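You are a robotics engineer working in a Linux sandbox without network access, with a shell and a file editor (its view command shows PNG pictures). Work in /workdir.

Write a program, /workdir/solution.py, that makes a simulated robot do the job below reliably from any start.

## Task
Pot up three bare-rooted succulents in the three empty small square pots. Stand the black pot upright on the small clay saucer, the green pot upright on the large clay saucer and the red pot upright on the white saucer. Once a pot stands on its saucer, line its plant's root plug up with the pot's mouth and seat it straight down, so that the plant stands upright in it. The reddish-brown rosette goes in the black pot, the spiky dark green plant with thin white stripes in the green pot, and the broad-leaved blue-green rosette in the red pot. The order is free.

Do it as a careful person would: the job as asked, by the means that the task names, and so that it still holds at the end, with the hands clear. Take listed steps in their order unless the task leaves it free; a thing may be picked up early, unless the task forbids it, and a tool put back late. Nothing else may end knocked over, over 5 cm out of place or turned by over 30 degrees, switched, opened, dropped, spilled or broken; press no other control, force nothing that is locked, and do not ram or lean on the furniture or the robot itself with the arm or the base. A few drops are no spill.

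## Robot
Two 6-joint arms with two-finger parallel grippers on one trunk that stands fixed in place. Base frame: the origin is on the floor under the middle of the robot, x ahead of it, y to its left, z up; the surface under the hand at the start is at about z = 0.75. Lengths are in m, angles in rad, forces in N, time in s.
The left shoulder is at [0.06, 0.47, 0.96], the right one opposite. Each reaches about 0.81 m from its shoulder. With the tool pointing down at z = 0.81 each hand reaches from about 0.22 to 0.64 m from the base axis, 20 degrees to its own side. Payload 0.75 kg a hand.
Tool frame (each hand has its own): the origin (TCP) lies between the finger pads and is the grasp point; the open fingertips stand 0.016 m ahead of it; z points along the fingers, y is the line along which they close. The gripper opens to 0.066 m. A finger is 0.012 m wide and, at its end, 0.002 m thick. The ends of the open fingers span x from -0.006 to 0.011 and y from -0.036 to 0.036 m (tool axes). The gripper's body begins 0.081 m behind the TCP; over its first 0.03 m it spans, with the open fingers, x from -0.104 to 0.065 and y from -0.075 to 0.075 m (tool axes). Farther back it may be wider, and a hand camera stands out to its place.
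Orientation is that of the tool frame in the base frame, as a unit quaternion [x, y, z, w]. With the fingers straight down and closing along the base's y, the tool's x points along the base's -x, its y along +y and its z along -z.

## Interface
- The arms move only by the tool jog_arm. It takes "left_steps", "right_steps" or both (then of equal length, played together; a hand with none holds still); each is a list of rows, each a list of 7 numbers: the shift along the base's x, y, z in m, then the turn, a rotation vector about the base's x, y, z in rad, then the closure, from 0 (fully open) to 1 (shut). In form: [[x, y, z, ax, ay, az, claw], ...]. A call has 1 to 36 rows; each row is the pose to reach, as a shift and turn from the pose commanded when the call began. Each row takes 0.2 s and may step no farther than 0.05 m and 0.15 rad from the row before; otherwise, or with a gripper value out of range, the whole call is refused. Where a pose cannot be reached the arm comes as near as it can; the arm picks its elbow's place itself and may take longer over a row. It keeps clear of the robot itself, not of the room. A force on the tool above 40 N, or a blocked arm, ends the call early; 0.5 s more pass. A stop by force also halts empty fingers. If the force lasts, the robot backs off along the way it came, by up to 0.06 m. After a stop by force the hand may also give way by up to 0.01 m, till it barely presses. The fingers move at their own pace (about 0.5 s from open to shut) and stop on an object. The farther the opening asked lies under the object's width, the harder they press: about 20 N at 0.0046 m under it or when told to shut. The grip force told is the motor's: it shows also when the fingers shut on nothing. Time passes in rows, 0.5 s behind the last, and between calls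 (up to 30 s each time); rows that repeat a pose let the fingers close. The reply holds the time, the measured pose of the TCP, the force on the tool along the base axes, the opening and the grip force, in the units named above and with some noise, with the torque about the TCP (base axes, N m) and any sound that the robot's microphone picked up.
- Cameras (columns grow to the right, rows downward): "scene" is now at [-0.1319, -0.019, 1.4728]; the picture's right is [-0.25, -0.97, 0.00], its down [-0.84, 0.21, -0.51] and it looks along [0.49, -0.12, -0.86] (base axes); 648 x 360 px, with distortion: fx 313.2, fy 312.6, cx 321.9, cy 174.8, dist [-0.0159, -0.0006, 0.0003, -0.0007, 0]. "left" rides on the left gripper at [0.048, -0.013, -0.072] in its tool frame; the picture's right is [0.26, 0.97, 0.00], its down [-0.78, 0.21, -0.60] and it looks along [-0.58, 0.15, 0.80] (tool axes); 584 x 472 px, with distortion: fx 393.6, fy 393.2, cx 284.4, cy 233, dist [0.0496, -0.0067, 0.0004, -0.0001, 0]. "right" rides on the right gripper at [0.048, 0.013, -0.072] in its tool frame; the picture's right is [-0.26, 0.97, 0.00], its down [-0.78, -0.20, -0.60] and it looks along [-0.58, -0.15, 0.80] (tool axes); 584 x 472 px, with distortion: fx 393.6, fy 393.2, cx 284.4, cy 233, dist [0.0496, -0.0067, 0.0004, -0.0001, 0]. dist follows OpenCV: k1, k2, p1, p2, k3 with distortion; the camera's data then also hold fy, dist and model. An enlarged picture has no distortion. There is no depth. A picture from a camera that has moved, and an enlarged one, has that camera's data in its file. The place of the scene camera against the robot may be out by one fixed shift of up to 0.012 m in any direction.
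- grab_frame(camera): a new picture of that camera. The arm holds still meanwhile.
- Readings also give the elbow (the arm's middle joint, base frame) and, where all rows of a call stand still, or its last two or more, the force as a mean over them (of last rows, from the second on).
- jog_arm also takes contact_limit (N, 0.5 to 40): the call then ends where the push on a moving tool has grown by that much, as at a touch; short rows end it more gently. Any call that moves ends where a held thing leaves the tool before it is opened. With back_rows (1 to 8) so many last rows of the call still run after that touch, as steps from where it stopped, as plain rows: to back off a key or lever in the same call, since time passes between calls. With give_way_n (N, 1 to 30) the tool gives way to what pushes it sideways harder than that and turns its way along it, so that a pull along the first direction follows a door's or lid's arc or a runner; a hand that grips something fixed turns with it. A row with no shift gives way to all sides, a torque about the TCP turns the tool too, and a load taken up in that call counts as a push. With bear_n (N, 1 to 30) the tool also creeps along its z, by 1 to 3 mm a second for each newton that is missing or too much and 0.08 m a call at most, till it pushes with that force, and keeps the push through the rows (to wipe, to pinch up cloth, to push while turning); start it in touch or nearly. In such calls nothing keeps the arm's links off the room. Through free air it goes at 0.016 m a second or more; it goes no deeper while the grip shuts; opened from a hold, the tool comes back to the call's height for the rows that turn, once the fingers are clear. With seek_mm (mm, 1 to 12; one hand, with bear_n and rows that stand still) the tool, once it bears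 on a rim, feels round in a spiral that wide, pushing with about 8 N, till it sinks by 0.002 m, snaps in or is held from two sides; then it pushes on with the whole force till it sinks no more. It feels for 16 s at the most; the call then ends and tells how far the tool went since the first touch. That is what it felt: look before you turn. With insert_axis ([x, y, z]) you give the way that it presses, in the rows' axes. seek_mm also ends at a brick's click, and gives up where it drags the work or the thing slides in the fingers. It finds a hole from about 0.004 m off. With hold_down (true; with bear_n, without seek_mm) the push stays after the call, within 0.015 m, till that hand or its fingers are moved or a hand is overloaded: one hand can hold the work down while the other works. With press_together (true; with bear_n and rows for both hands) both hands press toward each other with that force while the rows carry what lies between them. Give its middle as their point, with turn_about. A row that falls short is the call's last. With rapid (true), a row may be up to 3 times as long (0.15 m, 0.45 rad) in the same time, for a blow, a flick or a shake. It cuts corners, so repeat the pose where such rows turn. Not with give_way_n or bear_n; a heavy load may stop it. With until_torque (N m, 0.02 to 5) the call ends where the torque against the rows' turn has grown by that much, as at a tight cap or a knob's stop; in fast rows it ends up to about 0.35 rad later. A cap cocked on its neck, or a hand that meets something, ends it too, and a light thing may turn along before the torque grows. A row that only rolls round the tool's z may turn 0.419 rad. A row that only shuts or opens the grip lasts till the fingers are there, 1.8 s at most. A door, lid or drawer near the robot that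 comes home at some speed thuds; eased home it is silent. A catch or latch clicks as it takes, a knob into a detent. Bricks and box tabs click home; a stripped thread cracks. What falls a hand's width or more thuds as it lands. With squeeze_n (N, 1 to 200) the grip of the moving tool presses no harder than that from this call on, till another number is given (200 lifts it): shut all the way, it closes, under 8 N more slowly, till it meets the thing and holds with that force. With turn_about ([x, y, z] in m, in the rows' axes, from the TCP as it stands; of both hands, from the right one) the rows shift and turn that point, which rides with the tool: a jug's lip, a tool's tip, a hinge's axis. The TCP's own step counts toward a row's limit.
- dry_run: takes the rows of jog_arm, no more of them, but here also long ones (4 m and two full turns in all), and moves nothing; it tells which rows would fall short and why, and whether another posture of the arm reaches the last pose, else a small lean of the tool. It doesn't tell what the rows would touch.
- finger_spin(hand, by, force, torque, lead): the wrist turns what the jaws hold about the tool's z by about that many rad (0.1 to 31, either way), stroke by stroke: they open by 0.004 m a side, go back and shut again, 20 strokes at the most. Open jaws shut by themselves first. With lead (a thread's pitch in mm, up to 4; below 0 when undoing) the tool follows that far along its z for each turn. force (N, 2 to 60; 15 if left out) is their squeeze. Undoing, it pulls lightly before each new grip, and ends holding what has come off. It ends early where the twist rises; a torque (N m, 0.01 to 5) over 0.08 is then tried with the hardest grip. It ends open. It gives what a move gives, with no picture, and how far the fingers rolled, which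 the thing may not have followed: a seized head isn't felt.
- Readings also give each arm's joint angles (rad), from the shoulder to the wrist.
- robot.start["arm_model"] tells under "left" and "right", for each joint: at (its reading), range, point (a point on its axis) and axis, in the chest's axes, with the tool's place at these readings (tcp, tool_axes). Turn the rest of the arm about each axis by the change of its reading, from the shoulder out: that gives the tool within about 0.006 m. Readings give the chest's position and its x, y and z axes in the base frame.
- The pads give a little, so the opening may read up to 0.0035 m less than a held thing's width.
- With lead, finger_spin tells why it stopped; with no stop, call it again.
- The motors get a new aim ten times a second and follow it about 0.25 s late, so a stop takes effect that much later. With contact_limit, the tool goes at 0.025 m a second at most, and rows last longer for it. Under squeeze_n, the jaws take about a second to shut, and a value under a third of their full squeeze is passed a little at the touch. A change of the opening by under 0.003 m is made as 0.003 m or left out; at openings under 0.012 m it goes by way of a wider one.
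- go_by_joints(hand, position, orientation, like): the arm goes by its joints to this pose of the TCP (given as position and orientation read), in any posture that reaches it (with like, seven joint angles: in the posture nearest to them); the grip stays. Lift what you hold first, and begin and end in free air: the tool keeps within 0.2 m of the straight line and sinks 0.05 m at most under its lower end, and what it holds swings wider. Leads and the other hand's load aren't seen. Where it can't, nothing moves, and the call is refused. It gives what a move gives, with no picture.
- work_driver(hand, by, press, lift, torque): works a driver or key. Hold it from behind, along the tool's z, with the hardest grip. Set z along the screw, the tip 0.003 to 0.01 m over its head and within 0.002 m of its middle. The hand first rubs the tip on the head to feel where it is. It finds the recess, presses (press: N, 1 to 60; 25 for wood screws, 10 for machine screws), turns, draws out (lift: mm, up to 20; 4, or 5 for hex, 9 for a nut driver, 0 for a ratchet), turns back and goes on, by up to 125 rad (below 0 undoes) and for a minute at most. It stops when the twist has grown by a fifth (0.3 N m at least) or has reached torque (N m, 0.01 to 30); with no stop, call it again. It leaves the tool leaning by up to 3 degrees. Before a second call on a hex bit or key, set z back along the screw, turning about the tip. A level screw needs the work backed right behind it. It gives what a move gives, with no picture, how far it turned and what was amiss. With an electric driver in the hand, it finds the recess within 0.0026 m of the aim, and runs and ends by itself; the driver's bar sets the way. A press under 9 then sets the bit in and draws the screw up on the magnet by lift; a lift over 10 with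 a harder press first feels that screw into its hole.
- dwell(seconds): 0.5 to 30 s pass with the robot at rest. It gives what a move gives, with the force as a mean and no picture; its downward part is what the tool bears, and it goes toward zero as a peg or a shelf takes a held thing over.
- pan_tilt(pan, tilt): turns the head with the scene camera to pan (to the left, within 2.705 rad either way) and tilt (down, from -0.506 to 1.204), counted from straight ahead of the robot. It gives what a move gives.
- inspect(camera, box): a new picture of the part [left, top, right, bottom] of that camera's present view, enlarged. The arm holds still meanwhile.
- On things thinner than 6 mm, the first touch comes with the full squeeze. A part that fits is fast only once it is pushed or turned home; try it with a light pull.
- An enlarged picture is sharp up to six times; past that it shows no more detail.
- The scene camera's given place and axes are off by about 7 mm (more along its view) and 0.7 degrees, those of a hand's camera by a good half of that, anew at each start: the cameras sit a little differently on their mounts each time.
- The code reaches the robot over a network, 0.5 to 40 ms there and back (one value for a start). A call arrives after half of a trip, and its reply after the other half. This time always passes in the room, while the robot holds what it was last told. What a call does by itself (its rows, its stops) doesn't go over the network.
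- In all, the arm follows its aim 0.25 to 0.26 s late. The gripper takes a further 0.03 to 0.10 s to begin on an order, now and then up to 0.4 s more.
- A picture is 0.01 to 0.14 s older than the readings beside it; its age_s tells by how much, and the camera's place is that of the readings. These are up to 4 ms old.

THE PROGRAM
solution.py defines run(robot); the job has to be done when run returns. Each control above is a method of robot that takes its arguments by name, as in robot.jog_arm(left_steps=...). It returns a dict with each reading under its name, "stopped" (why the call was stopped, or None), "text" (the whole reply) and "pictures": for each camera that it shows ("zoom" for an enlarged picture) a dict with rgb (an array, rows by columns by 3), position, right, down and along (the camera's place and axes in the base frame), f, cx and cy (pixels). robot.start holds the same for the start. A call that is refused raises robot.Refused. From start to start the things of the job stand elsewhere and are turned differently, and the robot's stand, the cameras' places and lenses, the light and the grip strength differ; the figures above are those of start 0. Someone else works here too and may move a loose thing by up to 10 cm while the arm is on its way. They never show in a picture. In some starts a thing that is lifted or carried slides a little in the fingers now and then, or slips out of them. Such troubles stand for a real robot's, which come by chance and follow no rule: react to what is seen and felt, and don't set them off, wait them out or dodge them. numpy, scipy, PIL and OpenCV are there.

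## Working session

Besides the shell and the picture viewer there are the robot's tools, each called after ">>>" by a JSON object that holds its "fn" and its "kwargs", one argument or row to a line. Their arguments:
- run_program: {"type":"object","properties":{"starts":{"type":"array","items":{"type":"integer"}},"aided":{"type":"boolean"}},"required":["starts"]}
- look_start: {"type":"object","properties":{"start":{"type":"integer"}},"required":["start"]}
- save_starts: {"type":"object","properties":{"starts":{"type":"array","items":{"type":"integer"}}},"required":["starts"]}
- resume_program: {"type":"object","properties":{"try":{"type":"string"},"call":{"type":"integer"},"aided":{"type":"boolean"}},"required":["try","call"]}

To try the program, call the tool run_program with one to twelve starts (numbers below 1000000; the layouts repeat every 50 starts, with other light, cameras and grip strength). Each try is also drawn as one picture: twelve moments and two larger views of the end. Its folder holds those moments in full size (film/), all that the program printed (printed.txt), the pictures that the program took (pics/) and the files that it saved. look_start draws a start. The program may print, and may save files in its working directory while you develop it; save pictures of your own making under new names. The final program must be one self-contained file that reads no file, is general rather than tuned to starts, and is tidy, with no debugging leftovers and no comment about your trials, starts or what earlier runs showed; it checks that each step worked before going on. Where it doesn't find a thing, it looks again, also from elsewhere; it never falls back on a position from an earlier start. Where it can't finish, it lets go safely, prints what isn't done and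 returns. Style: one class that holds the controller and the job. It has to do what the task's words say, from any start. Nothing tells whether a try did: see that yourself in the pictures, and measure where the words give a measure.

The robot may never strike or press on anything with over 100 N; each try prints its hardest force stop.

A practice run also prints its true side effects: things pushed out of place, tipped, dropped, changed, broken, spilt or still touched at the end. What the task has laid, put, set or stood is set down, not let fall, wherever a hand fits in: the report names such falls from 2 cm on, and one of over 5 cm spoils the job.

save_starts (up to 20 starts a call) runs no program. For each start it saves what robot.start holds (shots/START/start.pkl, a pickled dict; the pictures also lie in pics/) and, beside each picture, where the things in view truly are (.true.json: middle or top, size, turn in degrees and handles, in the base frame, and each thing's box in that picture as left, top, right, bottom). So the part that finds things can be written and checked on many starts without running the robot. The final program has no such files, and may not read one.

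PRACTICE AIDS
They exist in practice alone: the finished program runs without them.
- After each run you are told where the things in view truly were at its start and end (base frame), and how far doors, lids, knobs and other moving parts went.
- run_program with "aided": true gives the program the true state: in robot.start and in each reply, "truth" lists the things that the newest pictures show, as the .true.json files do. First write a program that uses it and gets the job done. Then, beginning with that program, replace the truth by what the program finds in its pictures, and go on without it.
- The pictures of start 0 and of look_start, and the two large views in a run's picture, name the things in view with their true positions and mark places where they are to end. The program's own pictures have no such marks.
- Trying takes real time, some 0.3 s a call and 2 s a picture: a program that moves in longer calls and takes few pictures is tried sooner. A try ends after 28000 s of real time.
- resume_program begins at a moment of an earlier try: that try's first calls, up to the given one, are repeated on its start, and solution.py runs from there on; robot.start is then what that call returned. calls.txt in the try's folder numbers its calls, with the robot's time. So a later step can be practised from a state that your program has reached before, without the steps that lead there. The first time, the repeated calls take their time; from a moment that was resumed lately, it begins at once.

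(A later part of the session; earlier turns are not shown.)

```bash
cd /workdir && ls -la . src dev tmp | head -120 && wc -l src/*.py
```

```text
.:
total 64
drwxr-xr-x  9 agent agent  4096 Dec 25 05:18 .
drwxr-xr-x 22 root  root   4096 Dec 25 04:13 ..
drwxr-xr-x  2 agent agent  4096 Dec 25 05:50 dev
drwxr-xr-x  2 agent agent  4096 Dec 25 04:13 pics
drwxr-xr-x 28 agent agent  4096 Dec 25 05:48 runs
drwxr-xr-x 32 agent agent  4096 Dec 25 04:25 shots
-rw-r--r--  1 agent agent 28279 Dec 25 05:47 solution.py
drwxr-xr-x  2 agent agent  4096 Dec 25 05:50 src
drwxr-xr-x  3 agent agent  4096 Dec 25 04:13 start0
drwxr-xr-x  2 agent agent  4096 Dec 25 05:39 tmp

dev:
total 671564
drwxr-xr-x 2 agent agent      4096 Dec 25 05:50 .
drwxr-xr-x 9 agent agent      4096 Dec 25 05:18 ..
-rw-r--r-- 1 agent agent      3244 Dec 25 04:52 arm.py
-rw-r--r-- 1 agent agent      2377 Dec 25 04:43 armfit.py
-rw-r--r-- 1 agent agent       769 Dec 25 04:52 build.py
-rw-r--r-- 1 agent agent     65823 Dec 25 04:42 calib.pkl
-rw-r--r-- 1 agent agent      4799 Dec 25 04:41 calib.py
-rw-r--r-- 1 agent agent 189097136 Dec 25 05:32 carve.pkl
-rw-r--r-- 1 agent agent      3235 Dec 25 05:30 carve.py
-rw-r--r-- 1 agent agent     31530 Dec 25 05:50 core.py
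-rw-r--r-- 1 agent agent 161826143 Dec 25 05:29 crops.pkl
-rw-r--r-- 1 agent agent      3494 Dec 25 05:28 crops.py
-rw-r--r-- 1 agent agent      3178 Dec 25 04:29 devlib.py
-rw-r--r-- 1 agent agent      1008 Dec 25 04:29 e1.py
-rw-r--r-- 1 agent agent      1426 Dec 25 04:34 e2.py
-rw-r--r-- 1 agent agent       871 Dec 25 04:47 e3.py
-rw-r--r-- 1 agent agent       608 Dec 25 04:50 e4.py
-rw-r--r-- 1 agent agent      1515 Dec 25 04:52 e5.py
-rw-r--r-- 1 agent agent      1170 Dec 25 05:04 e6.py
-rw-r--r-- 1 agent agent      3988 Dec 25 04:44 fing.py
-rw-r--r-- 1 agent agent      1638 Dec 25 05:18 hooks.py
-rw-r--r-- 1 agent agent       582 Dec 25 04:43 kin.py
-rw-r--r-- 1 agent agent  36892491 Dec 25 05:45 leaf0.pkl
-rw-r--r-- 1 agent agent  62714185 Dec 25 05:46 leaf1.pkl
-rw-r--r-- 1 agent agent  59947175 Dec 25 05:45 leaf2.pkl
-rw-r--r-- 1 agent agent      6128 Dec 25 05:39 leaffit.py
-rw-r--r-- 1 agent agent 159554691 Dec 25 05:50 leaves.pkl
-rw-r--r-- 1 agent agent       385 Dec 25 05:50 mk.py
-rw-r--r-- 1 agent agent      2343 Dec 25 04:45 mount.pkl
-rw-r--r-- 1 agent agent      1512 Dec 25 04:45 plugfit.py
-rw-r--r-- 1 agent agent       847 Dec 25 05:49 prune.py
-rw-r--r-- 1 agent agent    247987 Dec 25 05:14 rows.pkl
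-rw-r--r-- 1 agent agent      1500 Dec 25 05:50 table.py
-rw-r--r-- 1 agent agent      2706 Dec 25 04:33 truthfit.py
-rw-r--r-- 1 agent agent  17149457 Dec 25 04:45 views.pkl
-rw-r--r-- 1 agent agent      2443 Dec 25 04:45 views.py
-rw-r--r-- 1 agent agent      4273 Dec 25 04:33 vis.py
-rw-r--r-- 1 agent agent      2458 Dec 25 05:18 x1.py
-rw-r--r-- 1 agent agent      1039 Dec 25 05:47 x2.py

src:
total 52
drwxr-xr-x 2 agent agent  4096 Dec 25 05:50 .
drwxr-xr-x 9 agent agent  4096 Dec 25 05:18 ..
-rw-r--r-- 1 agent agent  3228 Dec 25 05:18 a_head.py
-rw-r--r-- 1 agent agent  4312 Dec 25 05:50 b1_leaves.py
-rw-r--r-- 1 agent agent   618 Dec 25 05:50 b2_sets.py
-rw-r--r-- 1 agent agent  1690 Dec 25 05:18 b_shapes.py
-rw-r--r-- 1 agent agent  4612 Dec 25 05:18 c_vision.py
-rw-r--r-- 1 agent agent 15432 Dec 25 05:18 d_class.py

tmp:
total 11924
drwxr-xr-x 2 agent agent    4096 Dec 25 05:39 .
drwxr-xr-x 9 agent agent    4096 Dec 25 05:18 ..
-rw-r--r-- 1 agent agent 1382107 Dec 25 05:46 g.png
-rw-r--r-- 1 agent agent 2231140 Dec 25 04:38 g1.png
-rw-r--r-- 1 agent agent     604 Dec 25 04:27 grid.py
-rw-r--r-- 1 agent agent     639 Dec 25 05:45 l0.txt
-rw-r--r-- 1 agent agent     608 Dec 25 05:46 l1.txt
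-rw-r--r-- 1 agent agent     686 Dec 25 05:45 l2.txt
-rw-r--r-- 1 agent agent 2152988 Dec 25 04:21 m0.png
-rw-r--r-- 1 agent agent 2178908 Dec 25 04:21 m12.png
-rw-r--r-- 1 agent agent  681315 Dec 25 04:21 m18.png
-rw-r--r-- 1 agent agent 2085441 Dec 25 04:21 m6.png
-rw-r--r-- 1 agent agent     347 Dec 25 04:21 mont.py
-rw-r--r-- 1 agent agent  472659 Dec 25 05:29 p0.png
-rw-r--r-- 1 agent agent  486086 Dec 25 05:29 p1.png
-rw-r--r-- 1 agent agent  458641 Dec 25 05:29 p2.png
-rw-r--r-- 1 agent agent     835 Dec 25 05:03 plot.py
-rw-r--r-- 1 agent agent     415 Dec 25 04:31 show.py
-rw-r--r-- 1 agent agent     651 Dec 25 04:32 t1.py
-rw-r--r-- 1 agent agent     956 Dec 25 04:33 t2.py
-rw-r--r-- 1 agent agent     533 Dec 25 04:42 t3.py
-rw-r--r-- 1 agent agent     990 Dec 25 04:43 t4.py
-rw-r--r-- 1 agent agent     913 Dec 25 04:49 t5.py
-rw-r--r-- 1 agent agent    1067 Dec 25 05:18 t6.py
-rw-r--r-- 1 agent agent     925 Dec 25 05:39 t7.py
  101 src/a_head.py
   74 src/b1_leaves.py
   12 src/b2_sets.py
   44 src/b_shapes.py
   83 src/c_vision.py
  291 src/d_class.py
  605 total
```

```bash
cd /workdir && cat src/a_head.py src/b_shapes.py src/b2_sets.py
```

```text
"""Pot up three succulents: each pot onto its saucer, then each plant into its pot.

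Every thing is known by its shape.  Its outline is matched in the pictures, and one Kalman
filter keeps the poses of the things together with the errors of the cameras and of the arms'
readings, so that each picture corrects all that the next move depends on.

Lengths are in m and angles in rad, but the shapes are written in mm.  A pose is a 4 x 4
matrix; a twist is a shift followed by a rotation vector.
"""
from itertools import product
from types import SimpleNamespace

import cv2
import numpy as np
from scipy import ndimage
from scipy.spatial import cKDTree
from scipy.spatial.transform import Rotation

MM = 0.001
TABLE = 0.75
UP = np.array([0.0, 0.0, 1.0])
SIDES = {"left": 1, "right": -1}
JOINTS = [0, 1, 3, 4, 5, 6]  # the entries of a joint reading that belong to real joints


# ---------------------------------------------------------------------------- geometry

def turn(vector):
    return cv2.Rodrigues(np.asarray(vector, float))[0]


def frame(position, axes=np.eye(3)):
    pose = np.eye(4)
    pose[:3, :3], pose[:3, 3] = axes, position
    return pose


def inverse(pose):
    return frame(-pose[:3, 3] @ pose[:3, :3], pose[:3, :3].T)


def carry(pose, points):
    return points @ pose[:3, :3].T + pose[:3, 3]


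def nudge(pose, twist):
    return frame(pose[:3, 3] + twist[:3], turn(twist[3:]) @ pose[:3, :3])


def shifted(pose, shift):
    return frame(pose[:3, 3] + shift, pose[:3, :3])


def between(start, end):
    """The twist that takes one pose to another."""
    rotation = Rotation.from_matrix(end[:3, :3] @ start[:3, :3].T).as_rotvec()
    return np.r_[end[:3, 3] - start[:3, 3], rotation]


def wrap(angle, period=2 * np.pi):
    return (angle + period / 2) % period - period / 2


def heading(pose):
    """How far a thing, or the line along which a tool closes, is turned about the vertical."""
    return np.arctan2(-pose[0, 1], pose[1, 1])


def lean(pose):
    return np.arccos(np.clip(pose[2, 2], -1, 1))


def pointing(yaw, pitch=0.0):
    """The axes of a tool that points down, leant forward by pitch and then turned by yaw."""
    return turn(yaw * UP) @ turn([0, np.pi - pitch, 0])


def kinematics(links, angles):
    """The tool's pose at these joint angles, and the twist that each joint gives it."""
    pose, points, axes = np.eye(4), [], []
    for point, axis, angle in zip(links.points, links.axes, angles - links.zero):
        points.append(carry(pose, point))
        axes.append(pose[:3, :3] @ axis)
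        rotation = turn(axis * angle)
        pose = pose @ frame(point - rotation @ point, rotation)
    pose = pose @ links.tool
    return pose, np.hstack([np.cross(axes, pose[:3, 3] - points), axes]).T


def joint_angles(links, goal, angles):
    """The joint angles near the given ones that bring the tool closest to a pose."""
    for _ in range(30):
        pose, jacobian = kinematics(links, angles)
        error = between(pose, goal)
        if np.abs(error).max() < 2e-5:
            break
        step = np.linalg.solve(jacobian.T @ jacobian + 2e-5 * np.eye(6), jacobian.T @ error)
        angles = angles + step / max(1, np.abs(step).max() / 0.35)
    return angles


# ------------------------------------------------------------------------------ shapes

def circle(radius, height):
    angle = np.linspace(0, 2 * np.pi, 48, endpoint=False)
    return np.c_[radius * np.cos(angle), radius * np.sin(angle), np.full(48, height)]


def square(half, corner, height):
    """A level square with rounded corners."""
    angle = np.linspace(0, np.pi / 2, 4)
    arc = np.c_[np.c_[np.cos(angle), np.sin(angle)] * corner + half - corner, np.full(4, height)]
    return np.vstack([arc @ turn(k * np.pi / 2 * UP).T for k in range(4)])


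def solid(*rings):
    """One convex part through the given rings of points."""
    return np.vstack(rings)[None] * MM


def finger_parts(opening):
    """The two wedge-shaped fingers, in the tool frame."""
    wedge = np.array([[5, 0, 16], [5, 1.3, 16], [19, 0, -55], [20, 29.8, -55]]) * MM
    wedge = np.vstack([wedge, wedge * [-1, 1, 1]]) + [0, opening / 2, 0]
    return np.array([wedge, wedge * [1, -1, 1]])


POT_HEIGHT = 57.5 * MM
POT_FLOOR = 3 * MM
PLUG_HEIGHT = 45.5 * MM
POT = solid(square(20.6, 6.6, 0), square(25.5, 7.1, 57.5))
PLUG = solid(square(19, 8, 0), square(21.9, 8, 45.5))
SMALL_SAUCER = solid(circle(43.3, 0), circle(50.2, 18.4), circle(48.9, 20))
LARGE_SAUCER = solid(circle(65.2, 0), circle(75.1, 25.8), circle(74.3, 28))
WHITE_SAUCER = solid(circle(55, 0), circle(90, 18.3))

# Weights on log red, green and blue; their sum rises by about 1 from the table to the thing.
BLACK = np.array([-1.0, 0.0, 0.5]) * 3
GREEN = np.array([-1.0, 1.0, 0.0]) * 4
RED = np.array([1.0, -0.5, -0.5]) * 3
CLAY = np.array([1.0, 0.0, -0.3]) * 3
WHITE = np.array([0.2, 0.3, 0.5]) * 3
SOIL = np.array([-0.6, -0.3, -0.1]) * 3


BLOB = lambda r, a, b: solid(circle(8, a), circle(r, (a + b) / 2), circle(r * .6, b))
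RUST = np.array([1.0, -0.3, -0.7]) * 3
SETS = [
    (("small clay saucer", CLAY, SMALL_SAUCER, 8 * MM), ("black pot", BLACK), ("reddish rosette", RUST, HOUSELEEK)),
    (("large clay saucer", CLAY, LARGE_SAUCER, 8 * MM), ("green pot", GREEN), ("spiky plant", GREEN, HAWORTHIA)),
    (("white saucer", WHITE, WHITE_SAUCER, 4 * MM), ("red pot", RED), ("blue-green rosette", GREEN, ECHEVERIA)),
]
JITTER = np.array([1, 1, 1, 2, 2, 2]) * 0.0004
DRIFT = np.array([0.003, 0.005, 0.005, 0.008, 0.008, 0.008])
MIN_FIT, MIN_SEEN = 0.5, 20
```

```bash
cd /workdir && cat src/c_vision.py src/d_class.py
```

```text
# ---------------------------------------------------------------------------- pictures

def prepare(camera, picture):
    """A picture as an undistorted view of log colours; NaN marks what is not seen."""
    matrix = np.array([[picture["f"], 0, picture["cx"]],
                       [0, picture.get("fy", picture["f"]), picture["cy"]], [0, 0, 1]])
    colour = np.log(cv2.GaussianBlur(picture["rgb"].astype(np.float32), (0, 0), 0.8) + 12)
    distortion = np.asarray(picture.get("dist", np.zeros(5)), float)
    source, _ = cv2.initUndistortRectifyMap(matrix, distortion, None, matrix,
                                            colour.shape[1::-1], cv2.CV_32FC2)
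    axes = np.column_stack([picture["right"], picture["down"], picture["along"]])
    return SimpleNamespace(camera=camera, matrix=matrix, colour=sample(colour, source),
                           pose=frame(picture["position"], Rotation.from_matrix(axes).as_matrix()))


def sample(image, pixels):
    """The image's values at any array of pixel positions."""
    flat = pixels.reshape(-1, 2).astype(np.float32)
    rows = np.resize(flat, (len(flat) // 1024 + 1, 1024, 2))
    values = cv2.remap(image, rows, None, cv2.INTER_LINEAR, borderValue=(np.nan,) * 3)
    return values.reshape(-1, *image.shape[2:])[:len(flat)].reshape(
        *pixels.shape[:-1], *image.shape[2:])


def project(view, points):
    """The pixels of points given in the camera's frame."""
    return points @ view.matrix[:2].T / np.maximum(points[..., 2:], 0.01)


def paint(mask, view, parts):
    """Mark the convex parts, given in the camera's frame, in a mask."""
    for pixels in project(view, parts[parts[..., 2].max(axis=1) > 0.02]):
        cv2.fillConvexPoly(mask, cv2.convexHull(np.int32(pixels * 16)), 1, shift=4)


def outline(view, thing, pose, spacing=2.5 * MM):
    """Points of a thing, in its own frame, that lie on its outline when it stands at this pose
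    in the camera's frame; with the inward step of 1 mm in pixels, and the tint of each."""
    mask = np.zeros(view.colour.shape[:2], np.float32)
    found = []
    for tint, parts in thing.layers:
        placed = carry(pose, parts)
        paint(mask, view, placed)
        pixels = project(view, placed).astype(np.float32)
        hulls = [cv2.convexHull(part, returnPoints=False).ravel() + k * len(part)
                 for k, part in enumerate(pixels)]
        first, second = np.concatenate(hulls), np.concatenate([np.roll(h, -1) for h in hulls])
        corners, pixels = parts.reshape(-1, 3), pixels.reshape(-1, 2)
        sides = corners[second] - corners[first]
        ends = np.r_[0, np.cumsum(np.linalg.norm(sides, axis=1))]
        way = np.interp(np.arange(spacing / 2, ends[-1], spacing), ends, np.arange(len(ends)))
        side = way.astype(int)
        points = corners[first[side]] + sides[side] * (way - side)[:, None]
        along = (pixels[second] - pixels[first])[side]
        seen = carry(pose, points)
        scale = view.matrix[0, 0] * MM / np.maximum(seen[:, 2:], 0.02)
        inward = along[:, ::-1] * [-1, 1] / (np.linalg.norm(along, axis=1)[:, None] + 1e-9)
        beside = project(view, seen) - inward * np.maximum(1.2 * scale, 2)
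        keep = ~(sample(mask, beside) > 0.5) & (points[:, 2] > thing.hidden_below)
        found.append((points[keep], (inward * scale)[keep], np.tile(tint, (keep.sum(), 1))))
    return [np.concatenate(column) for column in zip(*found)]


def contrast(colour, pixels, inward, tints, gap):
    """How much more of the tint there is inside than outside, gap mm to either side."""
    step = inward * np.maximum(gap, 1 / np.linalg.norm(inward, axis=-1, keepdims=True))
    return ((sample(colour, pixels + step) - sample(colour, pixels - step)) * tints).sum(axis=-1)


def find_edges(colour, pixels, inward, tints, reach):
    """For each outline point, the mm inward to the clearest edge within reach, and its contrast."""
    offsets = np.linspace(-reach, reach, 25)
    lines = pixels + offsets[:, None, None] * inward
    profile = np.mean([contrast(colour, lines + k * inward[:, ::-1] * [-1, 1], inward, tints, 0.6)
                       for k in (-0.7, 0, 0.7)], axis=0)
    hidden = np.isnan(profile[8:17]).any(axis=0)
    profile = np.nan_to_num(profile)
    best = np.argmax(profile * np.exp(-0.5 * (offsets[:, None] / reach) ** 2), axis=0).clip(1, 23)
    before, peak, after = (profile[best + k, np.arange(len(best))] for k in (-1, 0, 1))
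    fine = np.clip((after - before) / np.maximum(2 * (2 * peak - before - after), 1e-6), -1, 1)
    return offsets[best] + fine * reach / 12, np.where(hidden, np.nan, peak)


class Potter:
    """The controller of both arms, what is known of the scene, and the job."""

    def __init__(self, robot):
        self.robot = robot
        self.state, self.covariance = np.zeros(0), np.zeros((0, 0))
        self.errors = {"scene": self.unknowns([0.009] * 3 + [0.012] * 3)}
        self.arms = {hand: self.new_arm(hand) for hand in SIDES}
        self.things = []
        self.sets = [self.new_set(*entry) for entry in SETS]
        self.read(robot.start)

    def unknowns(self, spread):
        """Add unknowns with this uncertainty to the filter; gives their indices."""
        first = len(self.state)
        self.state = np.r_[self.state, np.zeros(len(spread))]
        self.covariance = np.pad(self.covariance, (0, len(spread)))
        indices = np.arange(first, len(self.state))
        self.loosen(indices, spread)
        return indices

    def loosen(self, indices, spread):
        self.covariance[indices, indices] += np.square(spread)

    def new_arm(self, hand):
        model, chest = self.robot.start["arm_model"][hand], self.robot.start["chest position"]
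        axes = np.array(model["axis"])[JOINTS]
        links = SimpleNamespace(
            points=np.array(model["point"])[JOINTS] + chest, zero=np.array(model["at"])[JOINTS],
            axes=axes / np.linalg.norm(axes, axis=1)[:, None],
            limits=np.array(model["range"])[JOINTS],
            tool=frame(np.add(model["tcp"], chest),
                       Rotation.from_matrix(np.transpose(model["tool_axes"])).as_matrix()))
        self.errors[hand] = self.unknowns([0.004] * 3 + [0.006] * 3)
        arm = SimpleNamespace(name=hand, links=links, angles=links.zero, slack=np.zeros(6),
                              claw=0.0, opening=0.066, force=0.0,
                              errors=self.unknowns([0.014, 0.014, 0.018, 0.05, 0.035, 0.035]))
        arm.fingers = self.new_thing("fingers", [], held_by=arm, hidden_below=-0.02)
        return arm

    def new_thing(self, name, layers, period=None, held_by=None, hidden_below=-1.0):
        """A thing has layers of convex parts, front to back, and looks the same after a turn by
        its period.  Its pose is its base, in the frame of the tool that holds it or else of the
        robot, changed by its unknowns."""
        return SimpleNamespace(name=name, layers=layers, period=period, held_by=held_by,
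                               hidden_below=hidden_below, base=np.eye(4), known=False,
                               errors=self.unknowns(np.zeros(6)))

    def new_set(self, saucer, pot, plant):
        group = SimpleNamespace(
            saucer=self.new_thing(saucer[0], [saucer[1:3]]), floor=saucer[3],
            pot=self.new_thing(pot[0], [(pot[1], POT)], np.pi / 2),
            plant=self.new_thing(plant[0], [plant[1:3], (SOIL, PLUG)], 2 * np.pi))
        self.things += [group.saucer, group.pot, group.plant]
        return group

    # ---------------------------------------------------------------------- what is known

    def tool(self, arm, state=None):
        state = self.state if state is None else state
        return kinematics(arm.links, arm.angles + state[arm.errors])[0]

    def pose(self, thing, state=None):
        state = self.state if state is None else state
        pose = nudge(thing.base, state[thing.errors])
        return self.tool(thing.held_by, state) @ pose if thing.held_by else pose

    def eye(self, view, state=None):
        """The true pose of the camera that took a view."""
        state = self.state if state is None else state
        pose = nudge(view.pose, state[self.errors[view.camera]])
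        return self.tool(self.arms[view.camera], state) @ pose if view.camera in SIDES else pose

    def assume(self, thing, pose, spread, held_by=None):
        """Forget what was known of a thing's pose and start again from this one."""
        thing.base = inverse(self.tool(held_by)) @ pose if held_by else pose
        thing.held_by, thing.known = held_by, True
        self.state[thing.errors] = 0
        self.covariance[thing.errors] = self.covariance[:, thing.errors] = 0
        self.loosen(thing.errors, spread)

    def linearise(self, view, thing, state):
        """A thing's pose in the camera's frame, the unknowns on which that depends, and the
        twist that each of them gives it."""
        arms = {arm.name: arm.errors for arm in (self.arms.get(view.camera), thing.held_by) if arm}
        indices = np.concatenate([self.errors[view.camera], thing.errors, *arms.values()])
        states = np.vstack([state, state + 1e-5 * np.eye(len(state))[indices]])
        pose, *others = [inverse(self.eye(view, s)) @ self.pose(thing, s) for s in states]
        return pose, indices, np.array([between(pose, other) for other in others]).T / 1e-5

    # ---------------------------------------------------------------------------- seeing

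    def picture(self, camera, box=None):
        if box is None:
            reply = self.robot.grab_frame(camera=camera)
        else:
            reply = self.robot.inspect(camera=camera, box=[int(edge) for edge in box])
        self.read(reply)
        view = prepare(camera, reply["pictures"][camera if box is None else "zoom"])
        if camera in SIDES:
            arm = self.arms[camera]
            view.pose = inverse(kinematics(arm.links, arm.angles)[0]) @ view.pose
            self.loosen(arm.errors, JITTER)
        return view

    def unhidden(self, view, thing):
        """The view's colours without what the fingers and nearer things cover."""
        to_camera = inverse(self.eye(view))
        mask = np.zeros(view.colour.shape[:2], np.uint8)

        def distance(item):
            return np.linalg.norm(carry(to_camera @ self.pose(item), item.layers[0][1].mean((0, 1))))

        fingers = [self.arms[view.camera].fingers] if view.camera in SIDES else []
        others = [other for other in self.things if other.known and
                  (other.held_by or other.period and distance(other) < distance(thing))]
        for other in fingers + others:
            if other is not thing:
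                for _, parts in other.layers:
                    paint(mask, view, carry(to_camera @ self.pose(other), parts))
        mask = cv2.dilate(mask, np.ones((9, 9) if fingers else (3, 3), np.uint8))
        return np.where(mask[..., None] > 0, np.float32(np.nan), view.colour)

    def search(self, view, colour, thing, pose, spread):
        """Slide a thing across the view and turn it, as far as its pose is uncertain, to where
        its outline fits best.  The pose and its covariance are in the camera's frame."""
        ray = pose[:3, 3] / np.linalg.norm(pose[:3, 3])
        across = np.linalg.svd(ray[None])[2][1:]
        variances, axes = np.linalg.eigh(across @ spread[:3, :3] @ across.T)
        sigma = np.sqrt(variances + (1.5 * MM) ** 2)
        step = max(1.5 * MM, sigma.max() / 7)
        grid = np.array(list(product(*(np.arange(-n, n + 1) * step for n in 3 * sigma // step))))
        grid = grid[np.sum((grid / sigma) ** 2, axis=1) < 9]
        shifts, doubt = grid @ axes.T @ across, np.sum((grid / sigma) ** 2, axis=1)
        axis = pose[:3, 2]
        span = min(2.5 * np.sqrt(axis @ spread[3:, 3:] @ axis), (thing.period or 0) / 2)
        best = (-np.inf, pose)
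        for angle in np.arange(-(span // 0.16), span // 0.16 + 1) * 0.16:
            turned = nudge(pose, np.r_[0, 0, 0, axis * angle])
            points, inward, tints = outline(view, thing, turned, 5 * MM)
            pixels = project(view, carry(turned, points) + shifts[:, None])
            values = contrast(colour, pixels, inward, tints, 0.7 * step / MM).clip(-0.5, 1)
            scores = np.nansum(values, axis=1) / (np.isfinite(values).sum(axis=1) + 15)
            scores -= 0.015 * doubt
            if scores.max() > best[0]:
                best = scores.max(), shifted(turned, shifts[scores.argmax()])
        return best[1]

    def match(self, view, thing):
        """Fit a thing's outline to a view.  Gives the filter's state and covariance after that,
        the number of outline points in sight and the share of them that lie on an edge."""
        result = SimpleNamespace(state=self.state, covariance=self.covariance, seen=0, fit=0.0)
        pose, indices, twists = self.linearise(view, thing, self.state)
        middle = carry(pose, thing.layers[0][1].mean((0, 1)))
        size = np.array(view.colour.shape[1::-1])
        margin = 0.08 * view.matrix[0, 0] / max(middle[2], 0.03)
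        if middle[2] < 0.03 or np.any(np.abs(project(view, middle) - size / 2) > size / 2 + margin):
            return result
        colour, prior = self.unhidden(view, thing), self.covariance[np.ix_(indices, indices)]
        start = self.search(view, colour, thing, pose, twists @ prior @ twists.T)
        state = self.state
        for reach in (5, 3.5, 2.5, 2):
            points, inward, tints = outline(view, thing, start)
            pixels = project(view, carry(start, points))
            offsets, strength = find_edges(colour, pixels, inward, tints, reach)
            good = strength > 0.15
            if good.sum() < 12:
                return result
            edges, inward = (pixels + offsets[:, None] * inward)[good], inward[good]
            points, normals = points[good], inward / np.sum(inward ** 2, axis=1)[:, None]

            def misses(at):
                return np.sum((project(view, carry(at, points)) - edges) * normals, axis=1)

            miss = misses(pose)
            slopes = np.array([misses(nudge(pose, twist)) - miss for twist in 1e-5 * np.eye(6)])
            slopes = slopes.T / 1e-5 @ twists
            miss -= slopes @ (state - self.state)[indices]
            trust = np.minimum(strength[good] / 0.6, 1) / (0.8 + 0.8 / np.sum(inward ** 2, axis=1))
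            left = offsets[good]
            for _ in range(4):
                weights = trust / (1 + (2 * left / reach) ** 2) ** 2
                information = slopes.T @ (slopes * weights[:, None])
                gain = self.covariance[:, indices] @ np.linalg.inv(
                    np.eye(len(indices)) + information @ prior)
                change = -gain @ slopes.T @ (weights * miss)
                left = miss + slopes @ change[indices]
            state = self.state + change
            pose, indices, twists = self.linearise(view, thing, state)
            start = pose
        covariance = self.covariance - gain @ information @ self.covariance[indices]
        result.state, result.covariance = state, (covariance + covariance.T) / 2
        result.seen = int(np.isfinite(strength).sum())
        result.fit = np.sum(np.minimum(strength[good] / 0.4, 1) * (np.abs(left) < 1)) / result.seen
        return result

    def track(self, view, thing):
        """Update the filter from a thing's outline, if it is seen about where it should be."""
        result = self.match(view, thing)
        if result.fit < MIN_FIT or result.seen < MIN_SEEN:
            return False
        self.state, self.covariance = result.state, result.covariance
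        return True

    def look(self, arm):
        """Take a picture with a hand's camera; gives the names of the things seen in it."""
        view = self.picture(arm.name)
        self.track(view, arm.fingers)
        order = sorted(self.things, key=lambda thing: thing.period or 0)
        return [thing.name for thing in order if thing.known and self.track(view, thing)]

    # ---------------------------------------------------------------------------- moving

    def read(self, reply):
        """Take over the readings of a reply."""
        for hand, arm in self.arms.items():
            if hand + "_position" not in reply:
                continue
            axes = Rotation.from_quat(reply[hand + "_orientation"]).as_matrix()
            angles = joint_angles(arm.links, frame(reply[hand + "_position"], axes),
                                  np.array(reply[hand + "_joint angles"])[JOINTS])
            moved, arm.angles = angles - arm.angles, angles
            play = self.play(arm, angles)
            arm.slack = np.clip(arm.slack - moved, -play, play)
            self.loosen(arm.errors, DRIFT * np.sqrt(np.abs(moved).max()))
            arm.opening = reply[hand + "_gripper_width"]
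            arm.force = reply[hand + "_finger_force"]
            arm.fingers.layers = [(BLACK, finger_parts(arm.opening))]

    @staticmethod
    def play(arm, angles):
        """How far each joint trails its command; the shoulder's friction grows with its load."""
        reach = np.linalg.norm(kinematics(arm.links, angles)[0][:2, 3] - arm.links.points[0, :2])
        return np.array([0.002, 0.002 + 0.038 * reach, 0.006, 0.0015, 0.003, 0.002])

    @staticmethod
    def bearing(arm, position):
        x, y = position[:2] - arm.links.points[0, :2]
        return np.arctan2(y, x)

    def jog(self, arm, rows, **options):
        steps = [[*map(float, row), arm.claw] for row in rows]
        reply = self.robot.jog_arm(**{arm.name + "_steps": steps}, **options)
        self.read(reply)
        if reply["stopped"]:
            arm.slack = np.zeros(6)
        return not reply["stopped"]

    def move(self, arm, goal, step=0.028):
        """Go in a straight line to a pose, with the slack of each joint taken up on the way.
        Gives False if the arm was stopped."""
        start = self.tool(arm)
        yaws = [self.bearing(arm, pose[:3, 3]) for pose in (start, goal)]
        yaws = [yaw + wrap(heading(pose) - yaw) for yaw, pose in zip(yaws, (start, goal))]
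        spin = np.r_[0, 0, 0, (yaws[1] - yaws[0]) * UP]
        rest = between(nudge(start, spin), goal)
        count = 1.57 * max(np.linalg.norm(rest[:3]) / step,
                           (abs(spin[5]) + np.linalg.norm(rest[3:])) / 0.1)
        offsets = self.state[arm.errors]
        path = [arm.angles + offsets] * 2
        for share in (1 - np.cos(np.linspace(0, np.pi, int(count) + 3)[1:])) / 2:
            pose = nudge(nudge(start, share * spin), share * rest)
            path.append(joint_angles(arm.links, pose, path[-1]))
        path = np.array(path + path[-1:]) - offsets
        commands, slack = [arm.angles + arm.slack], arm.slack
        for k, angles in enumerate(path):
            ahead = path[min(k + 3, len(path) - 1)] - path[max(k - 1, 0)]
            wanted = np.where(np.abs(ahead) > 0.0008, np.sign(ahead) * self.play(arm, angles), slack)
            slack = slack + np.clip(wanted - slack, -0.025, 0.025)
            commands.append(angles + slack)
        poses = [kinematics(arm.links, angles)[0] for angles in commands]
        for first in range(0, len(poses) - 1, 26):
            last = min(first + 26, len(poses) - 1)
            arm.slack = arm.slack + commands[last] - commands[first]
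            if not self.jog(arm, [between(poses[first], pose) for pose in poses[first + 1:last + 1]]):
                return False
        return True

    def settle(self, arm, goal, tolerance=1.2 * MM, step=0.02):
        """Go to a pose and correct what is left.  Gives False if the arm was stopped."""
        for _ in range(4):
            if not self.move(arm, goal, step):
                return False
            if np.linalg.norm(between(self.tool(arm), goal)[:3]) < tolerance:
                break
        return True

    def park(self, arm):
        side = SIDES[arm.name]
        self.move(arm, frame([0.33, 0.44 * side, 1.03], pointing(-0.1 * side)))
```

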